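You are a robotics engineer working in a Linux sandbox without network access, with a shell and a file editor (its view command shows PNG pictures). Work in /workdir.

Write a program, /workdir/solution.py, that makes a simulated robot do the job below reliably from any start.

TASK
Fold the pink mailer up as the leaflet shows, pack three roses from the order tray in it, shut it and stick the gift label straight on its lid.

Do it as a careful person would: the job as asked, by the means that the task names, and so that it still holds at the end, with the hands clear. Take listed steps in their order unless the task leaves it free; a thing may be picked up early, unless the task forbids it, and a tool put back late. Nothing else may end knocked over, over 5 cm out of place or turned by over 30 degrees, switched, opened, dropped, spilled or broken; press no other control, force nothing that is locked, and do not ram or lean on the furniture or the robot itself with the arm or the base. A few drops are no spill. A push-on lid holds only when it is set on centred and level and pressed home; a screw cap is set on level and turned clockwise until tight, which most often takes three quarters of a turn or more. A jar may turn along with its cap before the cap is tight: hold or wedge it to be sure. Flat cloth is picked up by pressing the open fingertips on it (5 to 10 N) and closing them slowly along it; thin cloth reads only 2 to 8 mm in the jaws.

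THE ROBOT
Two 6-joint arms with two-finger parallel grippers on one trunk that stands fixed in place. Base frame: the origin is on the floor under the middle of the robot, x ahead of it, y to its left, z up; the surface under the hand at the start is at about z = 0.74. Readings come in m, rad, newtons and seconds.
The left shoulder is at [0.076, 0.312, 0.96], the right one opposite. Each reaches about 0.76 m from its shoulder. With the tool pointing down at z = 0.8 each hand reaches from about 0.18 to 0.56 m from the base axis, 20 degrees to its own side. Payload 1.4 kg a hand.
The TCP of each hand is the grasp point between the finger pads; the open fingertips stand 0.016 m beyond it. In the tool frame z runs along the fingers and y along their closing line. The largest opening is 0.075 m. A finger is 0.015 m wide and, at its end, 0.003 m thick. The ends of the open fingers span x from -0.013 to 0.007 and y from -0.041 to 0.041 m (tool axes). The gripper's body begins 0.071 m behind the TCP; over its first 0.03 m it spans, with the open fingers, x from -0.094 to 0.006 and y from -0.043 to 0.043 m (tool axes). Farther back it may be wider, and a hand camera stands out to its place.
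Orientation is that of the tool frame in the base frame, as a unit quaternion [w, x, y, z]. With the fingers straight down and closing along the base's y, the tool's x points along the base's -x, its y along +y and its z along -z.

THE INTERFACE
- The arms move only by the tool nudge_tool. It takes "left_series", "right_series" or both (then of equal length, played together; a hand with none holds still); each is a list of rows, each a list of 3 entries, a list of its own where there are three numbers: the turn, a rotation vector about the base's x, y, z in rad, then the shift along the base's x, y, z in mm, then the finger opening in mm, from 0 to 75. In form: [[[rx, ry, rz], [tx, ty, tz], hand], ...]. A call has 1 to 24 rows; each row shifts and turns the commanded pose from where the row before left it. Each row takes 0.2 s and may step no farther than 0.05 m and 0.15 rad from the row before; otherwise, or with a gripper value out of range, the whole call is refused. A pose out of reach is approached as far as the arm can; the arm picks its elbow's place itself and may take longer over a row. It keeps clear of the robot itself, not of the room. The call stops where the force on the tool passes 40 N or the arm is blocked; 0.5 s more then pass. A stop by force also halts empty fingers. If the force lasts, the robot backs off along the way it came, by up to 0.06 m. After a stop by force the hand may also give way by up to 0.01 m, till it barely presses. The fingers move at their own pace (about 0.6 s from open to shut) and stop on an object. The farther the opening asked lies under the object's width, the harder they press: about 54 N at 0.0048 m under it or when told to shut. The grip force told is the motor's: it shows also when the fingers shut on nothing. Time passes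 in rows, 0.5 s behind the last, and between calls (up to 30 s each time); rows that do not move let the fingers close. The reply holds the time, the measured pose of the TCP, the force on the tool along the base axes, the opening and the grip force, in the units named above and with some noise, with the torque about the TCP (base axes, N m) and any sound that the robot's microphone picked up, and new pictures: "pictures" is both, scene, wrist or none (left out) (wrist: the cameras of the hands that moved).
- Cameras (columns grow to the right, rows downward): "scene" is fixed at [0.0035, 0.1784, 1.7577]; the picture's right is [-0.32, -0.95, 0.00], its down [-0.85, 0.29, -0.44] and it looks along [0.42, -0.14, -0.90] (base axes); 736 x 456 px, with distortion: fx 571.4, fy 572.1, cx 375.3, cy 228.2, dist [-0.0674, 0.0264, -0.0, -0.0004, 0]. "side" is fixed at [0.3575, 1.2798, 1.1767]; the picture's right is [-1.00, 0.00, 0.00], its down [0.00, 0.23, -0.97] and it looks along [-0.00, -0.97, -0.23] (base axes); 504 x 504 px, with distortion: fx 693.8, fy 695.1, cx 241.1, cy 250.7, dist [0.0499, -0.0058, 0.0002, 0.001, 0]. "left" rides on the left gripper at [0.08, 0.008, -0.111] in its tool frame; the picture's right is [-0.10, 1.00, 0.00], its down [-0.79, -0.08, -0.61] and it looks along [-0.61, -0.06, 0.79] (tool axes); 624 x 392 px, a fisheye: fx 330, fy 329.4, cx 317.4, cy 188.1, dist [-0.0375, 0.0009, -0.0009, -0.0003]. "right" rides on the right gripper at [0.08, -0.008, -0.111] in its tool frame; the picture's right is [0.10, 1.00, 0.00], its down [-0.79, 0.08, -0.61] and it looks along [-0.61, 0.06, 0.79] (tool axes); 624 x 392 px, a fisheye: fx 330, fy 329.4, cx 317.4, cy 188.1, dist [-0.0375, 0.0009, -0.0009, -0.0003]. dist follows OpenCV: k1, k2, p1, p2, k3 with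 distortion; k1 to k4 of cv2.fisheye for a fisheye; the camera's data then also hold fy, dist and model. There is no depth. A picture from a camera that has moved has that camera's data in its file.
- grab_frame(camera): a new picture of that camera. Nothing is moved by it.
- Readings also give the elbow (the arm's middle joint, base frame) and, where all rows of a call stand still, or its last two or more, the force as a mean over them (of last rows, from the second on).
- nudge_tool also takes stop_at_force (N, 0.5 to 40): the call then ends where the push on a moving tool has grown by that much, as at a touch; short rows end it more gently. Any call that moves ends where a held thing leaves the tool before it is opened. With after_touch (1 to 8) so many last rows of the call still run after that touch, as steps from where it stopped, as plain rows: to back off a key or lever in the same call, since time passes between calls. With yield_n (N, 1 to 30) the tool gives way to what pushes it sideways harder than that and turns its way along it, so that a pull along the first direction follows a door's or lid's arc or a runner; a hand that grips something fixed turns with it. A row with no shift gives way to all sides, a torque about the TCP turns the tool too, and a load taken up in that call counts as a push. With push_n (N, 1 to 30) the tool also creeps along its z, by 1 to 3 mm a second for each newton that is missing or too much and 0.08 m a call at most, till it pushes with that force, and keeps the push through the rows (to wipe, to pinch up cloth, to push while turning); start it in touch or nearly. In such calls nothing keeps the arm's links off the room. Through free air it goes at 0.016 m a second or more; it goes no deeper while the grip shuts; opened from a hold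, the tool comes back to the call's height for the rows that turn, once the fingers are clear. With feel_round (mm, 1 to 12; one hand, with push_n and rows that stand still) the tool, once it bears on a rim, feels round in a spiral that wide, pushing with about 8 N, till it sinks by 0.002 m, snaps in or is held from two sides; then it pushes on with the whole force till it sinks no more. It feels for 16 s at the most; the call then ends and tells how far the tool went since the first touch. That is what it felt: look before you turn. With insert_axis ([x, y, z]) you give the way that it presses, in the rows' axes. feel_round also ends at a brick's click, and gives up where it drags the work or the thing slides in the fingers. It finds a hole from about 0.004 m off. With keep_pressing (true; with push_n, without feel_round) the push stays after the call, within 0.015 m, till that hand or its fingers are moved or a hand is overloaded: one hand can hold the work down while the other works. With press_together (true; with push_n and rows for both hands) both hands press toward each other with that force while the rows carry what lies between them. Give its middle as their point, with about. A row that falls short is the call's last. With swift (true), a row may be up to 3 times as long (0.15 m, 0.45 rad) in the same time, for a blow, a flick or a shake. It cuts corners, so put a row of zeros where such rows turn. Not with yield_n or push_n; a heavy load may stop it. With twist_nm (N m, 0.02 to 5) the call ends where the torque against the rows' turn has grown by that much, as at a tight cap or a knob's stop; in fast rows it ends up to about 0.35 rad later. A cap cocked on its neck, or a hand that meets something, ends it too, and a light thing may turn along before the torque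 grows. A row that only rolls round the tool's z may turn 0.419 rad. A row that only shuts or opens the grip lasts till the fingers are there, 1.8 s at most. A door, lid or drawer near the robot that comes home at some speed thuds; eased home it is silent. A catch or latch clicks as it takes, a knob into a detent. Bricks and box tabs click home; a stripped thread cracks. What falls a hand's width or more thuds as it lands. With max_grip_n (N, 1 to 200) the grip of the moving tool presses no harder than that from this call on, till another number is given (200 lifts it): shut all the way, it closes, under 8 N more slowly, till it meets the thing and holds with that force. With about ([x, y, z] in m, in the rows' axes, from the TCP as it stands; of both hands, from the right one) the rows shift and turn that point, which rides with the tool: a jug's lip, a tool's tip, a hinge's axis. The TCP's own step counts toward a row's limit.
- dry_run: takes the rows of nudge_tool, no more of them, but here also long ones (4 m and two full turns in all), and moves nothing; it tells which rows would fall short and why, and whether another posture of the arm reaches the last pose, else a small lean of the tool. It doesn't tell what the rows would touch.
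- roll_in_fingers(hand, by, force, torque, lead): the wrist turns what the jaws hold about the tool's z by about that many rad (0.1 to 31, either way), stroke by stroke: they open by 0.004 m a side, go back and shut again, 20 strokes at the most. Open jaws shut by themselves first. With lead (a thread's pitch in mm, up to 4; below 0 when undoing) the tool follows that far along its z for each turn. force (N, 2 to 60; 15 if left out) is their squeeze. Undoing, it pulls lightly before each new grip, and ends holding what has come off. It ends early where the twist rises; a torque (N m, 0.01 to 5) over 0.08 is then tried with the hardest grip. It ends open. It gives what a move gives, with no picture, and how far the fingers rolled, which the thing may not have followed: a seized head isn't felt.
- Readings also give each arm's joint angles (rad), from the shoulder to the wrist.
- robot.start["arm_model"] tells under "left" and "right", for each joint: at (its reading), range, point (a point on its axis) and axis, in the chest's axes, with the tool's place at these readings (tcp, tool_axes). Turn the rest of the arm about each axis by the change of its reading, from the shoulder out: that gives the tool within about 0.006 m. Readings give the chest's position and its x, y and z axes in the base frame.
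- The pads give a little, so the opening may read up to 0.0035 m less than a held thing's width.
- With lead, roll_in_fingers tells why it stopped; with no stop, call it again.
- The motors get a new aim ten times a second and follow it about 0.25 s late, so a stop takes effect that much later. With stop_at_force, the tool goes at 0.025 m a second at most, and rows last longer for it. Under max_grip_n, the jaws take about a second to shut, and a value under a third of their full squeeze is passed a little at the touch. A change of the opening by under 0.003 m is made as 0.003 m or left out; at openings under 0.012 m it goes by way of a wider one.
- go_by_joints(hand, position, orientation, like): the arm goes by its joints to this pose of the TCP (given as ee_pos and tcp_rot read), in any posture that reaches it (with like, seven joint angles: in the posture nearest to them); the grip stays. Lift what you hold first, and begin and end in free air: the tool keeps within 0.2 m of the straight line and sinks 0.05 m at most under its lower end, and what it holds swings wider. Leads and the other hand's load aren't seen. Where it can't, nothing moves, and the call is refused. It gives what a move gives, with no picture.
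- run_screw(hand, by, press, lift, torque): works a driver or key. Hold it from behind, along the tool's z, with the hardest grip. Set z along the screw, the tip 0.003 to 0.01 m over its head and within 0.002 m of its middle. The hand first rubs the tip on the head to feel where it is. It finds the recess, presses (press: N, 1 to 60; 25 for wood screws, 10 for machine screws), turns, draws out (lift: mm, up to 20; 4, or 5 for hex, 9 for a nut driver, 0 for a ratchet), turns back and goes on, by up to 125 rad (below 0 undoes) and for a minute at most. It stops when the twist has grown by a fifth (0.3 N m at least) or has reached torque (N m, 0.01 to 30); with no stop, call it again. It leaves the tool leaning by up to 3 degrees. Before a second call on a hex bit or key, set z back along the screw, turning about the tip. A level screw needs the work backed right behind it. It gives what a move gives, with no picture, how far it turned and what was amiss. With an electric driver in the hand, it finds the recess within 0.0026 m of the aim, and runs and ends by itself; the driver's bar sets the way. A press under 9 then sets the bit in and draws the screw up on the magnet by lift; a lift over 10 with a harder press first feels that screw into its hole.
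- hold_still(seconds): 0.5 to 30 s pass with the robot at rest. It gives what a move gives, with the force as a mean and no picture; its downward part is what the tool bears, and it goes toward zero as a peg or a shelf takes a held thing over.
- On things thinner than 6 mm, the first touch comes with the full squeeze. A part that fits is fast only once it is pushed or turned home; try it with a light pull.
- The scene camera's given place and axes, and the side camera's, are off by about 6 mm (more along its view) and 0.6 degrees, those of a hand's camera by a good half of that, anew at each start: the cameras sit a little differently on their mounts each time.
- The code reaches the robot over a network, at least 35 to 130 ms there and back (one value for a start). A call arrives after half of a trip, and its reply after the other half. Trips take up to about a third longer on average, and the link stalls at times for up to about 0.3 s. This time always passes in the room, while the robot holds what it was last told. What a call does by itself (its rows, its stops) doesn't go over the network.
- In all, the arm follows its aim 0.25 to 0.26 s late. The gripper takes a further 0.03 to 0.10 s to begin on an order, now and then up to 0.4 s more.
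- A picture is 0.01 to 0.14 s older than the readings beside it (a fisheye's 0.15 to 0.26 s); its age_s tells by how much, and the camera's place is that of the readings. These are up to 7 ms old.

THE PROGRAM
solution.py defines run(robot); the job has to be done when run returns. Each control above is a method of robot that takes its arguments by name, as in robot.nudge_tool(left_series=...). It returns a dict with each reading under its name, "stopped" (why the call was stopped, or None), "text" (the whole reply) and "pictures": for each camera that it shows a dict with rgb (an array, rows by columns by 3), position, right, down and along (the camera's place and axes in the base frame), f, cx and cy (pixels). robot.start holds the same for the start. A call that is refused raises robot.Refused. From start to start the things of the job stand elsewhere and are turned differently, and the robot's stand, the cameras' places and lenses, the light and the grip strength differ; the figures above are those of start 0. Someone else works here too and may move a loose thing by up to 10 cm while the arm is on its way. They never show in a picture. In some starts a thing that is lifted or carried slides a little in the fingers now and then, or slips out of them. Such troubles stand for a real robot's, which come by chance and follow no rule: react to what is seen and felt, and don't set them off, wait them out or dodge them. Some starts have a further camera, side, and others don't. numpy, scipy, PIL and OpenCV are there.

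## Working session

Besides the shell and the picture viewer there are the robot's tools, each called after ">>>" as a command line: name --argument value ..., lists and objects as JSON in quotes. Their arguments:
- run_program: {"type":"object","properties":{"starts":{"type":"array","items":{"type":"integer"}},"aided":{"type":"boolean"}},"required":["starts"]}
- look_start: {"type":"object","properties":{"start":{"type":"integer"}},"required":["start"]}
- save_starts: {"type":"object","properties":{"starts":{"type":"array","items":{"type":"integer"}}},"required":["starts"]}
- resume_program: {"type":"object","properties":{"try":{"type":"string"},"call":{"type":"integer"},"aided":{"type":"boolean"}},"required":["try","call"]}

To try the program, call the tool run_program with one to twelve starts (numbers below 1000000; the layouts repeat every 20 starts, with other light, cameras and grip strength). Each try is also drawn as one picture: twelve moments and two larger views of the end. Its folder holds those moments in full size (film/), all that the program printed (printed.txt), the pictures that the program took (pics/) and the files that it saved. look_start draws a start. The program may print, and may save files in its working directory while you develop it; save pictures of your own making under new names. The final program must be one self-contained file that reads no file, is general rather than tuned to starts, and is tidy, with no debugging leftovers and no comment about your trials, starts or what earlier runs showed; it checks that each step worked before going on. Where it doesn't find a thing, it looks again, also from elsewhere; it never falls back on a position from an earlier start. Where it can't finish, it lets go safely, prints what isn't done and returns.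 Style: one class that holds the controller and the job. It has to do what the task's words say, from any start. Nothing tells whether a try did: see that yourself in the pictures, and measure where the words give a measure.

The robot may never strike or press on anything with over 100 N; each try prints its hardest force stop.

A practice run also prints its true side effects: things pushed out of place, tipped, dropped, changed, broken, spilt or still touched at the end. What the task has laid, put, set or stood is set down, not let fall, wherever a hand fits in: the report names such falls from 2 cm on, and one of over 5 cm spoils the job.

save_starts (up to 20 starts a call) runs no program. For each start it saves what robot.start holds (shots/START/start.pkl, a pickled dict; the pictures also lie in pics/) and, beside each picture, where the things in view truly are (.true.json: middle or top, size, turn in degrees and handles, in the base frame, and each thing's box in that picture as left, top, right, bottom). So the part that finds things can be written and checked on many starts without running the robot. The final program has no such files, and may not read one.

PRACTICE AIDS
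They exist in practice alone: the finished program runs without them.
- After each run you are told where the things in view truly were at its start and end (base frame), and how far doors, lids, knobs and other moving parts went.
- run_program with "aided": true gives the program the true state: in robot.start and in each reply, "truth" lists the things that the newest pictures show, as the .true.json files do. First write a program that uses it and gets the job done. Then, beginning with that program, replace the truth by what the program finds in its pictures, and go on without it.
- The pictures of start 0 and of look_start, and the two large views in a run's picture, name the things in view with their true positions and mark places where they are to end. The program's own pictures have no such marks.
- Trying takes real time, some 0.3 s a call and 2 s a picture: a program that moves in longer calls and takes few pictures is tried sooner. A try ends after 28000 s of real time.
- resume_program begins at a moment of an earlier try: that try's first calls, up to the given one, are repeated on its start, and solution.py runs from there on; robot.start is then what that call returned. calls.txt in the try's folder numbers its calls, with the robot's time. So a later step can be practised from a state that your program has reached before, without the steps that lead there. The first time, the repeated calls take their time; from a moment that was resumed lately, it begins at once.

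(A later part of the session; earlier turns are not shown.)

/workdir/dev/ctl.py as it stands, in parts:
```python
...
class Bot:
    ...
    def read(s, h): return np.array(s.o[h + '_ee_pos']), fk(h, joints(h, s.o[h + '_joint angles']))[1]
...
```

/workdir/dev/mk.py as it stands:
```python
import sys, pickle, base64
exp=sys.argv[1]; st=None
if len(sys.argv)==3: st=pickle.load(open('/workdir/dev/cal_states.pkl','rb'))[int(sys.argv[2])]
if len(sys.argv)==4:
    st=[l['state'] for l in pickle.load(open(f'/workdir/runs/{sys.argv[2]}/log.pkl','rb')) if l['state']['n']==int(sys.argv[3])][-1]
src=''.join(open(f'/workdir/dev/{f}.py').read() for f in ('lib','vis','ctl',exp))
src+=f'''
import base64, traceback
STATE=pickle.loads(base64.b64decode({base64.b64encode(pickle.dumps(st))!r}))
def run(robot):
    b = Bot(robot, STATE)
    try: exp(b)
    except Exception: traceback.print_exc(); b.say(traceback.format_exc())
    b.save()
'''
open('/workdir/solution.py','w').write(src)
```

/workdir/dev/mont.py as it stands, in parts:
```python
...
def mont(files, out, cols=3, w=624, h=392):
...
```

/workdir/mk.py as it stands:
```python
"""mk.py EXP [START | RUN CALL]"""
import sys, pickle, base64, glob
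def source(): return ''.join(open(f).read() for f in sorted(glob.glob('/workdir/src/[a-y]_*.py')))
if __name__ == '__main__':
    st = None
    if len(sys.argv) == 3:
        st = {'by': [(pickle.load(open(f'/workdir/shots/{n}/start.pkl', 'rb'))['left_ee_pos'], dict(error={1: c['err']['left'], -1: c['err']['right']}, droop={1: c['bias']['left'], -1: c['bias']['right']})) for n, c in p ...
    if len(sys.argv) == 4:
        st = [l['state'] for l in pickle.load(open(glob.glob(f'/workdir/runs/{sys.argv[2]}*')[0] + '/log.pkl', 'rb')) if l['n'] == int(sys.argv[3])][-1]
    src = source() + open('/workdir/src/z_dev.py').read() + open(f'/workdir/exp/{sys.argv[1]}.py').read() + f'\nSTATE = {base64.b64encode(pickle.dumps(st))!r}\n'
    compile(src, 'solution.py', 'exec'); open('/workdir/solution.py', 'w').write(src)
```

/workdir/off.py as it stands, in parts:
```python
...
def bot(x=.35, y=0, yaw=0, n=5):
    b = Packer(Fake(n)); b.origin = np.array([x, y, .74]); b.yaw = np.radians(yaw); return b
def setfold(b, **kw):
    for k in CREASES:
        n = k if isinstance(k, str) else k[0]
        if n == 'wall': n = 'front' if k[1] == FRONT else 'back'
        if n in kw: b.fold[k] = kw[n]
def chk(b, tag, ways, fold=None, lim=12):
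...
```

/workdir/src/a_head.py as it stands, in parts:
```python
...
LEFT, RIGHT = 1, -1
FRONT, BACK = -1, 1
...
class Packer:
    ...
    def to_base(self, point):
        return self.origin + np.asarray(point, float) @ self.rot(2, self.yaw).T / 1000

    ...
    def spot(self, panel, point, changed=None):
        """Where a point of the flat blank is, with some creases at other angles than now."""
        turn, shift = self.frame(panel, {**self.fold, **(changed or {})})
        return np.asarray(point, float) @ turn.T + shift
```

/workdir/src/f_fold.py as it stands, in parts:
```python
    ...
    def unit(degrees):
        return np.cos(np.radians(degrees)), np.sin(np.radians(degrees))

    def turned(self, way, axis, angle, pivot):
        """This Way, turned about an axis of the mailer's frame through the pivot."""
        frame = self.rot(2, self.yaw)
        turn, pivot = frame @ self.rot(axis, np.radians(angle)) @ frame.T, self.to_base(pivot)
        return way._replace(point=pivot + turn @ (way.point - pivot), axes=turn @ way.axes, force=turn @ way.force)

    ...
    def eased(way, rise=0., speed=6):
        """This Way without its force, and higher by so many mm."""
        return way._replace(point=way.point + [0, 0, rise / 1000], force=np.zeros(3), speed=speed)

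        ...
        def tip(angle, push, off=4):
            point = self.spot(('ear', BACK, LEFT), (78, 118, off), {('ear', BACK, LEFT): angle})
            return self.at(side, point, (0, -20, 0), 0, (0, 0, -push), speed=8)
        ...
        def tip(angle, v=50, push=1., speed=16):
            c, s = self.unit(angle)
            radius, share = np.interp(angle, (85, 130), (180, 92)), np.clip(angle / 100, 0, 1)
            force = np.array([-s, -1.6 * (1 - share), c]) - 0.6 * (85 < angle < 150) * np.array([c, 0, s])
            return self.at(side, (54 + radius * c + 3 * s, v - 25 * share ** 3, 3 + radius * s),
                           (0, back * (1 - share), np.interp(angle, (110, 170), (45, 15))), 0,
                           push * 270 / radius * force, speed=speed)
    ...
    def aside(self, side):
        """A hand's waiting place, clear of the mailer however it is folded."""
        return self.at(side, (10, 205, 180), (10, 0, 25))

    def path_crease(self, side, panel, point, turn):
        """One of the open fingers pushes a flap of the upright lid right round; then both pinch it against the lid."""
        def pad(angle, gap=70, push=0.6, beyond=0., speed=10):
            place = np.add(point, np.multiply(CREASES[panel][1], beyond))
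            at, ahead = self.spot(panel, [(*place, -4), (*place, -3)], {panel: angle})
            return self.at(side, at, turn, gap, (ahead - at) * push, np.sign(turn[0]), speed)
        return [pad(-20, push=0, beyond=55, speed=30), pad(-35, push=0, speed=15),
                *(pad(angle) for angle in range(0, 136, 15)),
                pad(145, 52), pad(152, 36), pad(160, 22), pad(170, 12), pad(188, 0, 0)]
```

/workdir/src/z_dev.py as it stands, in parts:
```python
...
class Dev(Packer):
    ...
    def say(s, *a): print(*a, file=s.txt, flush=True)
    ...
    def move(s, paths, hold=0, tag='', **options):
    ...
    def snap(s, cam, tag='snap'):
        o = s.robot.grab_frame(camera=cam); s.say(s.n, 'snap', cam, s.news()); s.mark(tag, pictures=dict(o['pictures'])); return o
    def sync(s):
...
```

>>> resume_program --try "053_start5" --call 133 --aided true

```text
start 5: the program ran to its end; ended at 381 s after 18 calls; force stops 0; side effects: gift mailer left side is still touched; gift mailer left inner is still touched; gift mailer flap is still touched; picture: runs/054_start5/film.png
truly, at the start (base frame, m): pink mailer middle [0.375, -0.074, 0.741], turned -93.0 degrees; rose middle [0.431, 0.299, 0.769], turned -173.0 degrees; pink mailer inside top [0.379, -0.075, 0.743], turned -93.0 degrees; rose middle [0.396, 0.232, 0.769], turned 117.0 degrees; rose middle [0.507, 0.288, 0.769], turned -103.0 degrees; gift label middle [0.42, -0.405, 0.815], turned -66.0 degrees; pink mailer front wall middle [0.293, -0.07, 0.741], turned to -0.0 degrees (shut 90.0, open 0.0); pink mailer right front ear middle [0.288, -0.178, 0.741], turned to -0.0 degrees (shut 90.0, open 0.0); pink mailer right outer wall middle [0.369, -0.191, 0.741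], turned to 0.0 degrees (shut 90.0, open 0.0); pink mailer right wall top middle [0.367, -0.223, 0.741], turned to -0.0 degrees (shut 90.0, open 0.0); pink mailer right inner wall middle [0.365, -0.254, 0.741], turned to -0.0 degrees (shut 90.0, open 0.0); pink mailer back wall middle [0.458, -0.079, 0.741], turned to -0.0 degrees (shut 90.0, open 0.0); pink mailer right back ear middle [0.45, -0.187, 0.741], turned to 0.0 degrees (shut 90.0, open 0.0); pink mailer left front ear middle [0.3, 0.038, 0.741], turned to -0.0 degrees (shut 90.0, open 0.0); pink mailer left outer wall middle [0.381, 0.043, 0.741], turned to 0.0 degrees (shut 90.0, open 0.0); pink mailer left wall top middle [0.383, 0.074, 0.741], turned to -0.0 degrees (shut 90.0, open 0.0)
truly, at the end (base frame, m): pink mailer middle [0.389, 0.01, 0.741], turned -94.0 degrees; rose middle [0.431, 0.299, 0.769], turned -173.0 degrees; pink mailer inside top [0.393, 0.01, 0.743], turned -94.0 degrees; rose middle [0.396, 0.232, 0.769], turned 117.0 degrees; rose middle [0.507, 0.288, 0.769], turned -103.0 degrees; gift label middle [0.42, -0.405, 0.815], turned -66.0 degrees; pink mailer left outer wall middle [0.395, 0.098, 0.77], turned to 90.3 degrees (shut 90.0, open 0.0); pink mailer left wall top middle [0.395, 0.095, 0.799], turned to 80.1 degrees (shut 90.0, open 0.0); pink mailer tuck flap middle [0.412, 0.009, 0.925], turned to 4.2 degrees (shut 90.0, open 0.0); pink mailer lid middle [0.43, 0.008, 0.85], turned to 10.9 degrees (shut 90.0, open 0.0); pink mailer right lid wing middle [0.423, -0.09, 0.85], turned to 1.3 degrees (shut 90.0, open 0.0); pink mailer front wall middle [0.335, 0.014, 0.77], turned to 89.3 degrees (shut 90.0, open 0.0); pink mailer left lid wing middle [0.437, 0.105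, 0.85], turned to -0.3 degrees (shut 90.0, open 0.0); pink mailer back wall middle [0.442, 0.007, 0.77], turned to 91.3 degrees (shut 90.0, open 0.0); pink mailer right wall top middle [0.383, -0.075, 0.799], turned to 80.5 degrees (shut 90.0, open 0.0); pink mailer right back ear middle [0.413, -0.077, 0.768], turned to 89.5 degrees (shut 90.0, open 0.0)
truly, parts that move: pink mailer front wall turns from 90 (shut) to 0 (open) degrees: -0 at the start, -0 to 89.3 on the way, 89.3 at the end; pink mailer right front ear turns from 90 (shut) to 0 (open) degrees: -0 at the start, -0 to 165.7 on the way, 89.5 at the end; pink mailer right outer wall turns from 90 (shut) to 0 (open) degrees: 0 at the start, 0 to 90.4 on the way, 90.3 at the end; pink mailer right wall top turns from 90 (shut) to 0 (open) degrees: -0 at the start, -0 to 98.2 on the way, 80.5 at the end; pink mailer right inner wall turns from 90 (shut) to 0 (open) degrees: -0 at the start, -0 to 107.3 on the way, 98.6 at the end; pink mailer back wall turns from 90 (shut) to 0 (open) degrees: -0 at the start, -0 to 91.3 on the way, 91.3 at the end; pink mailer right back ear turns from 90 (shut) to 0 (open) degrees: 0 at the start, -17.7 to 143 on the way, 89.5 at the end; pink mailer left front ear turns from 90 (shut) to 0 (open) degrees: -0 at the start, -0 to 89.8 on the way, 89.8 at the end
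```

```bash
cd /workdir; ./lg; C=4 S=0.6 ./mo right 11
```

```text
054_start5
134 near(rfe:8 rbe:9 row:6 rwt:4 riw:6) r [1,-86,66] d=[1,-1,0] F=[0,1,2] g=0.0 box=(0,0,0,0) l=0 riw=103 rwt=76
   !! ['heard: click, click']
135 press r [0,-86,59] d=[0,-1,-2] F=[-1,0,14] g=0.0 fw=88 riw=99 rwt=80
136 near(rfe:4 rbe:5 row:2 rwt:0 riw:2) r [12,-205,178] d=[2,0,-2] F=[-5,1,-1] g=0.0 bw=89 fw=89
137 near(rlw:6) r [80,-101,113] d=[2,-2,-5] F=[5,-2,-1] g=69.5 
138 wing60 r [41,-103,116] d=[10,-6,-2] F=[6,-3,-1] g=69.4 box=(-2,1,0,0) bw=91 l=9 rlw=9
139 wing135 r [41,-63,122] d=[11,-5,4] F=[-3,-3,2] g=69.4 box=(-2,1,-1,0) l=12 rlw=12
140 w r [48,-56,118] d=[12,-5,0] F=[5,-2,-2] g=35.5 l=9 rlw=11
141 pinch r [61,-48,119] d=[6,-4,1] F=[-4,-2,1] g=0.0 bw=92 l=3 rlw=4
143 off r [13,-206,179] d=[3,-1,-1] F=[4,-1,0] g=0.0 box=(-6,-1,-2,0) bw=91 l=1 llw=0 rlw=1
144 snap side 
145 near(tk:3) r [71,-21,187] d=[1,-1,0] F=[5,2,1] g=70.0 box=(1,-1,1,0)
146 tuck60 r [25,-22,187] d=[3,-2,4] F=[5,1,2] g=69.9 l=13 tk=5
147 tuck135 r [39,-16,160] d=[17,4,18] F=[1,0,6] g=69.9 tk=12
148 t r [47,-17,148] d=[18,3,12] F=[5,1,3] g=35.9 
150 pinch r [62,-17,139] d=[13,3,9] F=[-5,-3,1] g=0.0 l=11 tk=4
151 snap side 
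```

View /workdir/tmp/a.png

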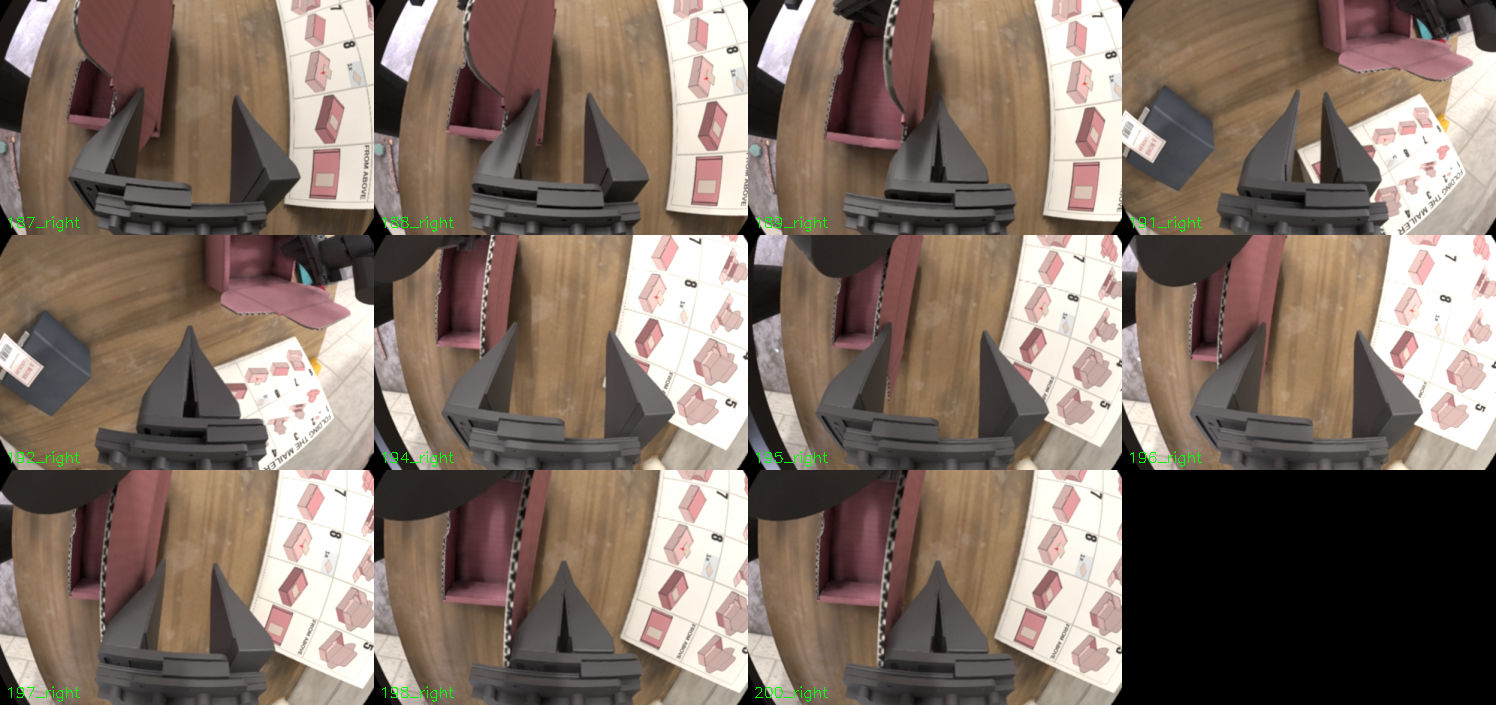

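```bash
cd /workdir; python3 - <<'EOF'
p='src/f_fold.py'; t=open(p).read()
t=t[:t.index("    def path_crease")]+'''    def path_fold_wing(self, side):
        """One of the open fingers pushes the upright lid's wing right round; then both pinch it against the lid."""
        wing = ('wing', LEFT)

        def pad(angle, gap=70, push=1., radius=36, speed=8):
            lid = self.fold['lid'] + np.interp(angle, (-10, 10, 40, 80), (0, 8, 8, 0))
            at, ahead = self.spot(wing, [(162, 76.4 + radius, -4), (162, 76.4 + radius, -3)], {wing: angle, 'lid': lid})
            return self.at(side, at, (90, 0, 50), gap, (ahead - at) * push, 1, speed)
        return [pad(-20, push=0, radius=90, speed=30), pad(-35, push=0, speed=15), pad(0, push=0.5),
                *(pad(angle, push=np.interp(angle, (45, 90), (1.6, 1))) for angle in range(15, 136, 15)),
                pad(145, 52), pad(152, 36), pad(160, 22), pad(170, 12), pad(188, 0, 0)]

    def on_tuck(self, side, lid, tuck, gap=0, radius=33, speed=10):
        """The Way at which the fingers straddle the tuck from its tip."""
        way = self.at(side, (0, 0, 0), (90, 0, 30), gap, speed=speed)
        way = self.turned(way, 1, 90 - self.fold['wall', BACK] - lid - tuck, (0, 0, 0))
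        return way._replace(point=self.to_base(self.spot('tuck', (215.5 + radius, 25 * side, 1.5),
                                                         {'lid': lid, 'tuck': tuck})))
'''
open(p,'w').write(t)
EOF
cat > tmp/t1.py <<'EOF'
from off import *
b=bot(.394,.01); setfold(b, front=88, back=90, ear=90, outer=90, top=85, inner=95); b.fold['wing',-1]=97
hold=b.at(LEFT,(-5,85,28),(0,-33,0),9)
for l,t,r in ((0,0,70),(0,20,70),(0,20,33),(0,0,33),(0,40,33),(0,60,33),(-15,80,33),(-15,95,33),(-25,100,33),(-25,115,33)):
    chk(b,f'{l} {t} {r}',{RIGHT:b.on_tuck(RIGHT,l,t,0,r),LEFT:hold},{'lid':l,'tuck':t},lim=15)
EOF
./py tmp/t1.py | sed 's/| l reach.*| apart/| apart/' | cut -c1-200
```

```text
0 0 70 | r reach=6 trunk=293 table=233 q=[22,30,76,62,28,-115] {} | apart=64
0 20 70 | r reach=4 trunk=255 table=228 q=[26,11,106,32,19,-116] {} | apart=48
0 20 33 | r reach=6 trunk=249 table=193 q=[25,16,109,25,19,-115] {tuck:-2} | apart=60
0 0 33 | r reach=6 trunk=274 table=196 q=[22,31,83,54,28,-115] {tuck:-2} | apart=69
0 40 33 | r reach=12 trunk=218 table=183 q=[29,8,130,-5,10,-112] {tuck:-2} | apart=49
0 60 33 | r reach=25 trunk=156 table=158 q=[33,10,146,-41,1,-106] {tuck:-2} | apart=53
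-15 80 33 | r reach=31 trunk=146 table=148 q=[31,18,144,-50,2,-102] {tuck:-2,wing-:3} | apart=36
-15 95 33 | r reach=14 trunk=91 table=129 q=[32,32,148,-81,-2,-95] {tuck:-2,wing-:-8} | apart=55
-25 100 33 | r reach=36 trunk=114 table=129 q=[30,30,144,-70,1,-97] {tuck:-2,wing-:-8} | apart=37
-25 115 33 | r reach=-21 trunk=73 table=110 q=[31,46,143,-99,-1,-90] {tuck:-2,wing-:-8} | apart=59
```

```bash
cd /workdir; cat > exp/x19.py <<'EOF'
class Exp(Dev):
    def exp(s):
        h = RIGHT; o = LEFT; W = ('wall', BACK)
        def go(h, *P, **k):
            if not s.go(h, *P, pictures='wrist', **k): s.move({h: P[-1:], o: [hold]}, pictures='wrist', **k)
        hold = s.way[o]; s.sync(); T = lambda *a, **k: s.on_tuck(h, *a, **k)
        go(h, s.at(h, (40, 150, 250), (70, -15, 30)), T(0, 5, 60, 80, 25), T(0, 0, 60)); go(h, T(0, 0), hold=4, tag='grip')
        go(h, *[T(0, a) for a in (15, 30, 45, 60)], tag='60'); go(h, T(-10, 80), T(-20, 100), hold=15, tag='100'); s.snap('side')
        go(h, T(-15, 80), T(-10, 55), T(-10, 55, 40), T(-10, 55, 40, 80), s.at(h, (0, 150, 230), (70, -35, 30)), s.aside(h), tag='off'); s.sync()
        P = s.path_fold_wing(h)
        go(h, *P[:2]); go(h, *P[2:7], tag='wing60'); go(h, *P[7:12], tag='wing135'); go(h, *P[12:14], tag='w'); go(h, *P[14:], hold=8, tag='pinch')
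        go(h, s.eased(P[13]), s.eased(P[10]), s.eased(P[6]), s.at(h, (52, 170, 110), (90, 0, 50), 70), s.aside(h), tag='off'); s.snap('side'); s.sync()
EOF
python3 mk.py x19 054 136
```

```text
(no output)
```

>>> resume_program --try "054_start5" --call 136 --aided true

```text
start 5: the program ran to its end; ended at 391 s after 15 calls; force stops 0; side effects: gift mailer left side is still touched; gift mailer left inner is still touched; picture: runs/055_start5/film.png
truly, at the start (base frame, m): pink mailer middle [0.375, -0.074, 0.741], turned -93.0 degrees; rose middle [0.431, 0.299, 0.769], turned -173.0 degrees; pink mailer inside top [0.379, -0.075, 0.743], turned -93.0 degrees; rose middle [0.396, 0.232, 0.769], turned 117.0 degrees; rose middle [0.507, 0.288, 0.769], turned -103.0 degrees; gift label middle [0.42, -0.405, 0.815], turned -66.0 degrees; pink mailer front wall middle [0.293, -0.07, 0.741], turned to -0.0 degrees (shut 90.0, open 0.0); pink mailer right front ear middle [0.288, -0.178, 0.741], turned to -0.0 degrees (shut 90.0, open 0.0); pink mailer right outer wall middle [0.369, -0.191, 0.741], turned to 0.0 degrees (shut 90.0, open 0.0); pink mailer right wall top middle [0.367, -0.223, 0.741], turned to -0.0 degrees (shut 90.0, open 0.0); pink mailer right inner wall middle [0.365, -0.254, 0.741], turned to -0.0 degrees (shut 90.0, open 0.0); pink mailer back wall middle [0.458, -0.079, 0.741], turned to -0.0 degrees (shut 90.0, open 0.0); pink mailer right back ear middle [0.45, -0.187, 0.741], turned to 0.0 degrees (shut 90.0, open 0.0); pink mailer left front ear middle [0.3, 0.038, 0.741], turned to -0.0 degrees (shut 90.0, open 0.0); pink mailer left outer wall middle [0.381, 0.043, 0.741], turned to 0.0 degrees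 (shut 90.0, open 0.0); pink mailer left wall top middle [0.383, 0.074, 0.741], turned to -0.0 degrees (shut 90.0, open 0.0)
truly, at the end (base frame, m): pink mailer middle [0.388, 0.011, 0.741], turned -94.0 degrees; rose middle [0.431, 0.299, 0.769], turned -173.0 degrees; pink mailer inside top [0.392, 0.011, 0.743], turned -94.0 degrees; rose middle [0.396, 0.232, 0.769], turned 117.0 degrees; rose middle [0.507, 0.288, 0.769], turned -103.0 degrees; gift label middle [0.42, -0.405, 0.815], turned -66.0 degrees; pink mailer left front ear middle [0.364, 0.098, 0.769], turned to 89.8 degrees (shut 90.0, open 0.0); pink mailer left inner wall middle [0.394, 0.093, 0.772], turned to 100.2 degrees (shut 90.0, open 0.0); pink mailer left outer wall middle [0.395, 0.099, 0.77], turned to 90.3 degrees (shut 90.0, open 0.0); pink mailer left wall top middle [0.395, 0.095, 0.799], turned to 80.2 degrees (shut 90.0, open 0.0); pink mailer front wall middle [0.334, 0.015, 0.77], turned to 89.4 degrees (shut 90.0, open 0.0); pink mailer left lid wing middle [0.446, 0.105, 0.852], turned to 0.5 degrees (shut 90.0, open 0.0); pink mailer back wall middle [0.442, 0.007, 0.77], turned to 91.2 degrees (shut 90.0, open 0.0); pink mailer lid middle [0.439, 0.007, 0.851], turned to 1.0 degrees (shut 90.0, open 0.0); pink mailer right lid wing middle [0.431, -0.09, 0.852], turned to 0.8 degrees (shut 90.0, open 0.0); pink mailer right inner wall middle [0.382, -0.07, 0.772], turned to 98.6 degrees (shut 90.0, open 0.0)
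truly, parts that move: pink mailer front wall turns from 90 (shut) to 0 (open) degrees: -0 at the start, -0 to 89.4 on the way, 89.4 at the end; pink mailer right front ear turns from 90 (shut) to 0 (open) degrees: -0 at the start, -0 to 89.7 on the way, 89.7 at the end; pink mailer right outer wall turns from 90 (shut) to 0 (open) degrees: 0 at the start, 0 to 90.3 on the way, 89.6 at the end; pink mailer right wall top turns from 90 (shut) to 0 (open) degrees: -0 at the start, -0 to 80.5 on the way, 80.5 at the end; pink mailer right inner wall turns from 90 (shut) to 0 (open) degrees: -0 at the start, -0 to 103.9 on the way, 98.6 at the end; pink mailer back wall turns from 90 (shut) to 0 (open) degrees: -0 at the start, -0 to 91.3 on the way, 91.2 at the end; pink mailer right back ear turns from 90 (shut) to 0 (open) degrees: 0 at the start, 0 to 0 on the way, 0 at the end; pink mailer left front ear turns from 90 (shut) to 0 (open) degrees: -0 at the start, -0 to 89.8 on the way, 89.8 at the end
```

```bash
cd /workdir; ./lg; C=2 S=0.8 ./mo side 2
```

```text
055_start5
137 near() r [58,-26,194] d=[0,-1,-1] F=[-1,0,1] g=60.5 
138 grip r [60,-27,195] d=[2,-2,-1] F=[-1,1,1] g=2.0 l=-1 tk=1
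139 60 r [31,-26,178] d=[2,-1,-2] F=[-1,-1,5] g=2.0 l=-2 tk=60
140 100 r [61,-26,162] d=[0,-1,0] F=[-5,-2,5] g=2.0 box=(0,1,1,0) bw=86 l=-15 tk=98
141 snap side 
143 off r [13,-205,180] d=[3,0,0] F=[-5,0,-1] g=0.0 bw=89 l=-4
144 near(rlw:8) r [86,-106,101] d=[1,-3,-6] F=[5,-1,-2] g=70.0 box=(0,0,0,0)
145 wing60 r [38,-105,107] d=[10,-6,-3] F=[5,-3,-2] g=69.9 box=(-2,0,-1,0) bw=91 l=10 rlw=13
146 wing135 r [44,-60,118] d=[13,-5,6] F=[-2,-3,1] g=69.9 box=(-2,1,-2,0) l=11 rlw=11 tk=44
147 w r [51,-52,114] d=[13,-5,3] F=[6,-2,0] g=35.5 l=8 rlw=9
148 pinch r [65,-41,111] d=[6,-1,2] F=[-4,-1,1] g=0.0 l=3 rlw=3
150 off r [13,-206,180] d=[3,-1,0] F=[4,0,0] g=0.0 box=(-6,-1,-3,0) l=1 llw=0 rlw=1
151 snap side 
```

View /workdir/tmp/a.png

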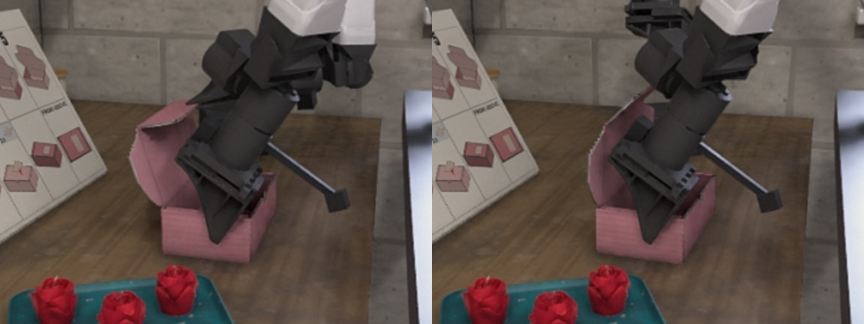

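```bash
cd /workdir; cat >> src/f_fold.py <<'EOF'

    def on_wing(self, side, angle, gap=0, out=35, draw=0, speed=10):
        """The Way at which the fingers straddle a wing of the upright lid, or are drawn back from there."""
        c, s = self.unit(out)
        way = self.turned(self.at(side, (0, 0, 0), (-90, 0, out), gap, speed=speed), 2, side * angle, (0, 0, 0))
        point = (170 + draw * c, side * (108 + draw * s), 1.5)
        return way._replace(point=self.to_base(self.spot(('wing', side), point, {('wing', side): angle})))
EOF
cat > tmp/t1.py <<'EOF'
from off import *
b=bot(.394,.01); setfold(b, front=88, back=90, ear=90, outer=90, top=85, inner=95, tuck=44)
hold=b.at(LEFT,(-5,85,28),(0,-33,0),9)
for out in (25,35,50):
  for a,d in ((0,60),(0,0),(60,0),(90,0),(110,0),(130,0),(150,0)):
    chk(b,f'{out} {a} {d}',{RIGHT:b.on_wing(RIGHT,a,0,out,d),LEFT:hold},{('wing',-1):a},lim=15)
EOF
./py tmp/t1.py | sed 's/| l reach.*| apart/| apart/' | cut -c1-200
```

```text
25 0 60 | r reach=51 trunk=285 table=178 q=[20,29,79,62,23,68] {} | apart=109
25 0 0 | r reach=75 trunk=262 table=123 q=[23,33,86,51,23,65] {lid:10,tuck:3,wing-:-2} | apart=79
25 60 0 | r reach=119 trunk=153 table=123 q=[31,22,104,29,-1,-1] {lid:10,tuck:-2,wing-:-2} | apart=66
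25 90 0 | r reach=106 trunk=135 table=123 q=[36,25,99,35,-14,-34] {lid:8,tuck:-5,wing-:-2} | apart=52
25 110 0 | r reach=85 trunk=143 table=123 q=[38,31,90,45,-21,-56] {lid:5,tuck:-7,wing-:-2} | apart=37
25 130 0 | r reach=57 trunk=167 table=123 q=[40,38,78,59,-25,-79] {lid:0,tuck:-9,wing-:-2} | apart=1
25 150 0 | r reach=25 trunk=206 table=123 q=[40,47,62,75,-25,-101] {lid:-6,tuck:-14,wing-:-2} | apart=-29
35 0 60 | r reach=62 trunk=279 table=171 q=[14,27,86,57,34,73] {} | apart=133
35 0 0 | r reach=88 trunk=260 table=122 q=[19,31,92,44,33,67] {wing-:-2} | apart=98
35 60 0 | r reach=116 trunk=132 table=122 q=[31,15,117,12,-1,-1] {tuck:-4,wing-:-2} | apart=67
35 90 0 | r reach=130 trunk=111 table=122 q=[39,20,110,21,-21,-34] {tuck:-3,wing-:-2} | apart=51
35 110 0 | r reach=103 trunk=120 table=122 q=[42,27,98,37,-31,-57] {lid:13,tuck:-2,wing-:-2} | apart=20
35 130 0 | r reach=61 trunk=148 table=122 q=[44,38,81,57,-35,-82] {lid:7,tuck:-8,wing-:-2} | apart=3
35 150 0 | r reach=14 trunk=191 table=122 q=[43,51,57,81,-34,-106] {lid:-1,tuck:-8,wing-:-2} | apart=-32
50 0 60 | r reach=74 trunk=269 table=154 q=[7,27,94,51,50,80] {} | apart=168
50 0 0 | r reach=80 trunk=256 table=115 q=[13,30,99,35,48,70] {wing-:-2} | apart=124
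50 60 0 | r reach=80 trunk=110 table=115 q=[32,9,135,-14,-1,-1] {tuck:4,wing-:-2} | apart=74
50 90 0 | r reach=99 trunk=86 table=115 q=[44,15,126,-1,-32,-31] {tuck:-6,wing-:-2} | apart=48
50 110 0 | r reach=86 trunk=97 table=115 q=[48,25,109,23,-45,-58] {tuck:-10,wing-:-2} | apart=-5
50 130 0 | r reach=58 trunk=128 table=115 q=[49,40,83,57,-50,-89] {tuck:-9,wing-:-2} | apart=-37
50 150 0 | r reach=-14 trunk=177 table=115 q=[48,61,45,95,-47,-117] {lid:5,tuck:-11,wing-:-2} | apart=-40
```

```bash
cd /workdir; cat > exp/x19.py <<'EOF'
class Exp(Dev):
    def exp(s):
        h = RIGHT; o = LEFT; W = ('wall', BACK)
        def go(h, *P, **k):
            if not s.go(h, *P, pictures='wrist', **k): s.move({h: P[-1:], o: [hold]}, pictures='wrist', **k)
        hold = s.way[o]; s.sync(); T = lambda a, g=0, d=0, **k: s.on_wing(h, a, g, 45, d, **k)
        go(h, T(0, 50, 90, speed=25), T(0, 50)); go(h, T(0), hold=4, tag='grip')
        go(h, *[T(a) for a in (15, 30, 45)], tag='45'); go(h, *[T(a) for a in (60, 75, 90, 100)], hold=15, tag='100'); s.snap('side')
        go(h, T(75), T(50), T(50, 30), T(50, 30, 80), s.aside(h), tag='off'); s.sync()
        P = s.path_fold_wing(h)
        go(h, P[0], s.eased(P[3], speed=15)); go(h, *P[5:9], tag='wing90'); go(h, *P[9:12], tag='wing135'); go(h, *P[12:14], tag='w'); go(h, *P[14:], hold=8, tag='pinch')
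        go(h, s.eased(P[13]), s.eased(P[10]), s.eased(P[6]), s.at(h, (52, 170, 110), (90, 0, 50), 70), s.aside(h), tag='off'); s.snap('side'); s.sync()
EOF
python3 mk.py x19 055 151
```

```text
(no output)
```

>>> resume_program --try "055_start5" --call 151 --aided true

```text
start 5: the program ran to its end; ended at 437 s after 17 calls; force stops 0; side effects: gift mailer left side is still touched; gift mailer left inner is still touched; picture: runs/056_start5/film.png
truly, at the start (base frame, m): pink mailer middle [0.375, -0.074, 0.741], turned -93.0 degrees; rose middle [0.431, 0.299, 0.769], turned -173.0 degrees; pink mailer inside top [0.379, -0.075, 0.743], turned -93.0 degrees; rose middle [0.396, 0.232, 0.769], turned 117.0 degrees; rose middle [0.507, 0.288, 0.769], turned -103.0 degrees; gift label middle [0.42, -0.405, 0.815], turned -66.0 degrees; pink mailer front wall middle [0.293, -0.07, 0.741], turned to -0.0 degrees (shut 90.0, open 0.0); pink mailer right front ear middle [0.288, -0.178, 0.741], turned to -0.0 degrees (shut 90.0, open 0.0); pink mailer right outer wall middle [0.369, -0.191, 0.741], turned to 0.0 degrees (shut 90.0, open 0.0); pink mailer right wall top middle [0.367, -0.223, 0.741], turned to -0.0 degrees (shut 90.0, open 0.0); pink mailer right inner wall middle [0.365, -0.254, 0.741], turned to -0.0 degrees (shut 90.0, open 0.0); pink mailer back wall middle [0.458, -0.079, 0.741], turned to -0.0 degrees (shut 90.0, open 0.0); pink mailer right back ear middle [0.45, -0.187, 0.741], turned to 0.0 degrees (shut 90.0, open 0.0); pink mailer left front ear middle [0.3, 0.038, 0.741], turned to -0.0 degrees (shut 90.0, open 0.0); pink mailer left outer wall middle [0.381, 0.043, 0.741], turned to 0.0 degrees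 (shut 90.0, open 0.0); pink mailer left wall top middle [0.383, 0.074, 0.741], turned to -0.0 degrees (shut 90.0, open 0.0)
truly, at the end (base frame, m): pink mailer middle [0.391, 0.012, 0.741], turned -92.0 degrees; rose middle [0.431, 0.299, 0.769], turned -173.0 degrees; pink mailer inside top [0.395, 0.012, 0.743], turned -92.0 degrees; rose middle [0.396, 0.232, 0.769], turned 117.0 degrees; rose middle [0.507, 0.288, 0.769], turned -103.0 degrees; gift label middle [0.42, -0.405, 0.815], turned -66.0 degrees; pink mailer left front ear middle [0.364, 0.099, 0.769], turned to 89.8 degrees (shut 90.0, open 0.0); pink mailer left inner wall middle [0.395, 0.094, 0.772], turned to 100.2 degrees (shut 90.0, open 0.0); pink mailer left outer wall middle [0.395, 0.1, 0.77], turned to 90.3 degrees (shut 90.0, open 0.0); pink mailer left wall top middle [0.395, 0.097, 0.799], turned to 80.3 degrees (shut 90.0, open 0.0); pink mailer left back ear middle [0.425, 0.096, 0.769], turned to 89.8 degrees (shut 90.0, open 0.0); pink mailer front wall middle [0.337, 0.015, 0.77], turned to 89.4 degrees (shut 90.0, open 0.0); pink mailer left lid wing middle [0.451, 0.108, 0.852], turned to 0.5 degrees (shut 90.0, open 0.0); pink mailer back wall middle [0.446, 0.01, 0.77], turned to 89.7 degrees (shut 90.0, open 0.0); pink mailer lid middle [0.447, 0.01, 0.851], turned to -1.1 degrees (shut 90.0, open 0.0); pink mailer right lid wing middle [0.423, -0.064, 0.852], turned to 95.5 degrees (shut 90.0, open 0.0)
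truly, parts that move: pink mailer front wall turns from 90 (shut) to 0 (open) degrees: -0 at the start, -0 to 89.4 on the way, 89.4 at the end; pink mailer right front ear turns from 90 (shut) to 0 (open) degrees: -0 at the start, -0 to 89.7 on the way, 89.5 at the end; pink mailer right outer wall turns from 90 (shut) to 0 (open) degrees: 0 at the start, 0 to 90.3 on the way, 89.6 at the end; pink mailer right wall top turns from 90 (shut) to 0 (open) degrees: -0 at the start, -0 to 80.5 on the way, 80.5 at the end; pink mailer right inner wall turns from 90 (shut) to 0 (open) degrees: -0 at the start, -0 to 103.9 on the way, 98.6 at the end; pink mailer back wall turns from 90 (shut) to 0 (open) degrees: -0 at the start, -0 to 91.3 on the way, 89.7 at the end; pink mailer right back ear turns from 90 (shut) to 0 (open) degrees: 0 at the start, 0 to 0 on the way, 0 at the end; pink mailer left front ear turns from 90 (shut) to 0 (open) degrees: -0 at the start, -0 to 89.9 on the way, 89.8 at the end
```

```bash
cd /workdir; ./lg; C=4 S=0.6 ./mo right 12
```

```text
056_start5
153 near() r [54,-109,119] d=[3,-1,2] F=[0,-1,2] g=50.0 box=(1,0,0,0) l=2
154 grip r [54,-108,118] d=[3,0,0] F=[-1,-1,1] g=2.0 l=-1 rlw=0
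155 45 r [32,-100,117] d=[3,-1,1] F=[3,1,-1] g=2.0 l=-2 rlw=45
157 100 r [27,-70,119] d=[7,1,2] F=[-1,-5,0] g=2.0 box=(2,1,1,0) rlw=100 tk=28
158 snap side 
160 off r [12,-206,179] d=[2,-1,-1] F=[-5,0,-2] g=0.0 l=-1 rlw=56
161 near() r [43,-114,105] d=[0,-2,-4] F=[4,-2,-1] g=70.4 box=(0,0,0,0)
162 wing90 r [19,-84,109] d=[2,-2,-1] F=[3,-2,-2] g=70.4 l=0 rlw=88
163 wing135 r [24,-57,110] d=[0,-2,0] F=[-5,-2,2] g=70.4 box=(1,0,0,0) l=-2 rlw=128 tk=43
164 w r [33,-51,108] d=[1,-4,-2] F=[3,-2,-1] g=36.4 box=(2,0,1,0) bw=90 rlw=139
165 pinch r [50,-47,109] d=[-3,-7,-1] F=[-6,-5,2] g=6.6 box=(1,0,1,0) bw=89 l=1 rlw=172
167 off r [12,-204,180] d=[2,1,0] F=[4,0,2] g=0.0 bw=90 l=-1 rlw=96
168 snap side 
```

View /workdir/tmp/a.png

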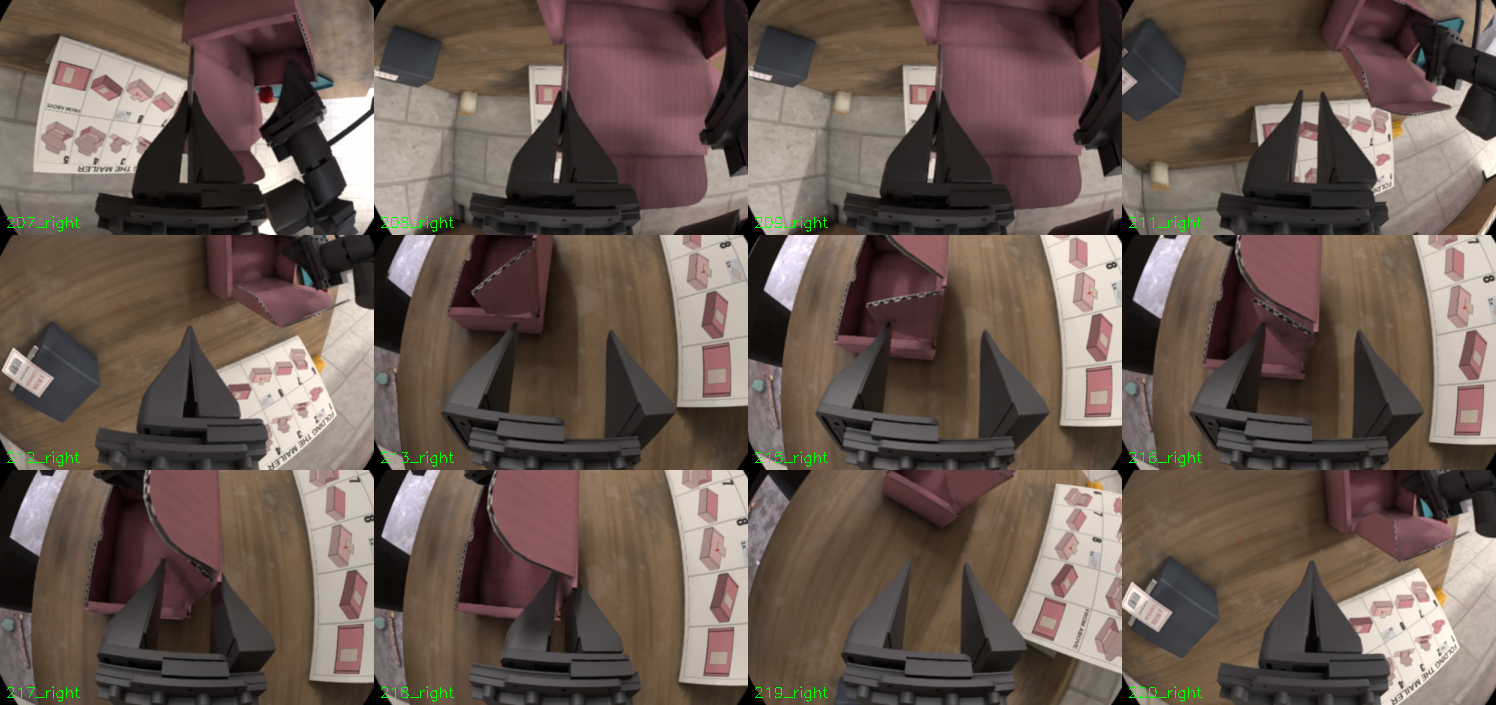

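```bash
cd /workdir; cat > exp/x20.py <<'EOF'
class Exp(Dev):
    def exp(s):
        h = RIGHT; o = LEFT; W = ('wall', BACK)
        def go(h, *P, **k):
            if not s.go(h, *P, pictures='wrist', **k): s.move({h: P[-1:], o: [hold]}, pictures='wrist', **k)
        hold = s.way[o]; s.sync(); T = lambda a, g=0, d=0, **k: s.on_wing(h, a, g, 45, d, **k)
        def w(z, gap, f=0, speed=25, u=-22): return s.at(h, (u, 85, z), (0, -38, 0), gap, (0, 0, -f), speed=speed)
        go(h, s.at(h, (-60, 180, 130), (0, -38, 10)), w(85, 30, u=-40), w(38, 30, speed=12)); go(h, w(38, 0), hold=4, tag='grip')
        go(o, s.eased(hold)._replace(gap=30), hold=2, tag='open'); go(o, s.at(o, (-30, 85, 90), (0, -33, 0), 30), s.at(o, (-40, 180, 140), (0, -30, 10), 30), s.aside(o))
        hold = w(38, 0, 8); h, o = o, h; go(o, hold, tag='push'); s.sync()
        go(h, T(0, 50, 90, speed=25), T(0, 50)); go(h, T(0), hold=4, tag='grip')
        go(h, *[T(a) for a in (15, 30, 45, 60, 75)], hold=10, tag='75')
        go(h, T(60), T(38), T(38, 30), T(38, 30, 80), s.aside(h), tag='off'); s.sync()
        P = s.path_fold_wing(h)
        go(h, P[0], s.eased(P[2], speed=15)); go(h, *P[4:9], tag='wing90'); go(h, *P[9:12], tag='wing135'); go(h, *P[12:14], tag='w'); go(h, *P[14:], hold=4, tag='pinch')
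        go(h, s.eased(P[13]), s.eased(P[10]), s.eased(P[6]), s.at(h, (52, 170, 110), (90, 0, 50), 70), s.aside(h), tag='off'); s.snap('side'); s.sync()
        s.say(s.things['roses'])
EOF
python3 mk.py x20 056 168
```

```text
(no output)
```

>>> resume_program --try "056_start5" --call 168 --aided true

```text
start 5: the program ran to its end; ended at 493 s after 20 calls; force stops 0; side effects: gift mailer right side is still touched; gift mailer right inner is still touched; picture: runs/057_start5/film.png
truly, at the start (base frame, m): pink mailer middle [0.375, -0.074, 0.741], turned -93.0 degrees; rose middle [0.431, 0.299, 0.769], turned -173.0 degrees; pink mailer inside top [0.379, -0.075, 0.743], turned -93.0 degrees; rose middle [0.396, 0.232, 0.769], turned 117.0 degrees; rose middle [0.507, 0.288, 0.769], turned -103.0 degrees; gift label middle [0.42, -0.405, 0.815], turned -66.0 degrees; pink mailer front wall middle [0.293, -0.07, 0.741], turned to -0.0 degrees (shut 90.0, open 0.0); pink mailer right front ear middle [0.288, -0.178, 0.741], turned to -0.0 degrees (shut 90.0, open 0.0); pink mailer right outer wall middle [0.369, -0.191, 0.741], turned to 0.0 degrees (shut 90.0, open 0.0); pink mailer right wall top middle [0.367, -0.223, 0.741], turned to -0.0 degrees (shut 90.0, open 0.0); pink mailer right inner wall middle [0.365, -0.254, 0.741], turned to -0.0 degrees (shut 90.0, open 0.0); pink mailer back wall middle [0.458, -0.079, 0.741], turned to -0.0 degrees (shut 90.0, open 0.0); pink mailer right back ear middle [0.45, -0.187, 0.741], turned to 0.0 degrees (shut 90.0, open 0.0); pink mailer left front ear middle [0.3, 0.038, 0.741], turned to -0.0 degrees (shut 90.0, open 0.0); pink mailer left outer wall middle [0.381,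 0.043, 0.741], turned to 0.0 degrees (shut 90.0, open 0.0); pink mailer left wall top middle [0.383, 0.074, 0.741], turned to -0.0 degrees (shut 90.0, open 0.0)
truly, at the end (base frame, m): pink mailer middle [0.392, 0.013, 0.741], turned -92.0 degrees; rose middle [0.431, 0.299, 0.769], turned -173.0 degrees; pink mailer inside top [0.396, 0.013, 0.743], turned -92.0 degrees; rose middle [0.396, 0.232, 0.769], turned 117.0 degrees; rose middle [0.507, 0.288, 0.769], turned -103.0 degrees; gift label middle [0.42, -0.405, 0.815], turned -66.0 degrees; pink mailer right front ear middle [0.359, -0.072, 0.769], turned to 89.5 degrees (shut 90.0, open 0.0); pink mailer right wall top middle [0.39, -0.072, 0.799], turned to 81.5 degrees (shut 90.0, open 0.0); pink mailer right inner wall middle [0.39, -0.069, 0.771], turned to 99.0 degrees (shut 90.0, open 0.0); pink mailer right outer wall middle [0.39, -0.076, 0.77], turned to 90.0 degrees (shut 90.0, open 0.0); pink mailer right back ear middle [0.42, -0.073, 0.769], turned to 89.5 degrees (shut 90.0, open 0.0); pink mailer front wall middle [0.338, 0.014, 0.77], turned to 89.5 degrees (shut 90.0, open 0.0); pink mailer right lid wing middle [0.426, -0.063, 0.852], turned to 95.4 degrees (shut 90.0, open 0.0); pink mailer back wall middle [0.446, 0.011, 0.77], turned to 89.5 degrees (shut 90.0, open 0.0); pink mailer lid middle [0.448, 0.011, 0.851], turned to -1.4 degrees (shut 90.0, open 0.0); pink mailer left lid wing middle [0.43, 0.088, 0.852], turned to 93.0 degrees (shut 90.0, open 0.0)
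truly, parts that move: pink mailer front wall turns from 90 (shut) to 0 (open) degrees: -0 at the start, -0 to 89.5 on the way, 89.5 at the end; pink mailer right front ear turns from 90 (shut) to 0 (open) degrees: -0 at the start, -0 to 90 on the way, 89.5 at the end; pink mailer right outer wall turns from 90 (shut) to 0 (open) degrees: 0 at the start, 0 to 90.4 on the way, 90 at the end; pink mailer right wall top turns from 90 (shut) to 0 (open) degrees: -0 at the start, -0 to 81.5 on the way, 81.5 at the end; pink mailer right inner wall turns from 90 (shut) to 0 (open) degrees: -0 at the start, -0 to 99.1 on the way, 99 at the end; pink mailer back wall turns from 90 (shut) to 0 (open) degrees: -0 at the start, -0 to 91.2 on the way, 89.5 at the end; pink mailer right back ear turns from 90 (shut) to 0 (open) degrees: 0 at the start, 0 to 89.5 on the way, 89.5 at the end; pink mailer left front ear turns from 90 (shut) to 0 (open) degrees: -0 at the start, -0 to 89.9 on the way, 89.5 at the end
```

```bash
cd /workdir; ./lg; python3 - <<'EOF'
import sys,cv2,glob; sys.path.insert(0,'dev'); from mont import mont
d=sorted(glob.glob('runs/*'))[-1]
L=sorted(glob.glob(d+'/pics/*left.png')); S=sorted(glob.glob(d+'/pics/*side.png'))
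mont([cv2.imread(L[-1]),cv2.imread(S[-1])[320:440,80:271]],'tmp/a.png',2,624,392)
EOF
```

```text
057_start5
169 near(fw:7 row:9 riw:9 rlw:6) r [-24,-84,37] d=[-2,1,-1] F=[0,0,2] g=29.9 box=(0,0,0,0)
170 grip r [-23,-85,37] d=[-1,0,-1] F=[-2,1,2] g=8.7 box=(1,1,0,0) fw=90 l=0 rwt=81
171 open l [-15,87,15] d=[-13,5,-13] F=[0,0,-1] g=29.9 fw=89 liw=99
172 near(low:7 lwt:9) l [8,205,179] d=[-2,0,-1] F=[-5,-1,-2] g=0.0 l=-1
173 push r [-22,-84,36] d=[0,1,-2] F=[-1,1,10] g=8.7 
175 near() l [52,109,117] d=[-4,1,0] F=[0,0,2] g=50.0 box=(0,0,0,0)
176 grip l [55,109,117] d=[-1,1,0] F=[-1,1,2] g=2.0 l=0
178 75 l [22,86,117] d=[-3,2,-1] F=[-5,3,1] g=2.0 l=-1 llw=74
180 off l [9,205,179] d=[-1,0,-1] F=[-4,-1,-1] g=0.0 bw=89 fw=90 l=0 llw=40
181 near() l [53,113,106] d=[-4,1,-4] F=[5,1,-1] g=70.0 
182 wing90 l [17,84,108] d=[-3,2,-2] F=[4,3,-2] g=70.0 bw=90 l=2 llw=86
183 wing135 l [24,57,111] d=[-2,2,1] F=[-3,1,2] g=70.0 l=-2 llw=128
184 w l [31,50,106] d=[-3,3,-4] F=[3,2,-2] g=36.0 bw=89 llw=140
185 pinch l [49,47,107] d=[-6,7,-3] F=[-5,4,2] g=6.5 box=(0,0,0,1) bw=90 l=-1 llw=172 rlw=95 rwt=82
187 off l [8,206,179] d=[-2,1,-1] F=[4,1,0] g=0.0 box=(0,0,0,0) llw=93
188 snap side 
[{'name': 'rose', 'centre': [0.431, 0.299, 0.769], 'size': [0.045, 0.045, 0.05], 'yaw': -173.0, 'tilt': 0, 'foot_top_z': [0.744, 0.794]}, {'name': 'rose', 'centre': [0.396, 0.232, 0.769], 'size': [0.045, 0.045, 0.05], 'yaw': 117.0, 'tilt': 0, 'foot_top_z': [0.744, 0.794]}, {'name': 'rose', 'centre': [0.507, 0.288, 0.769], 'size'
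```

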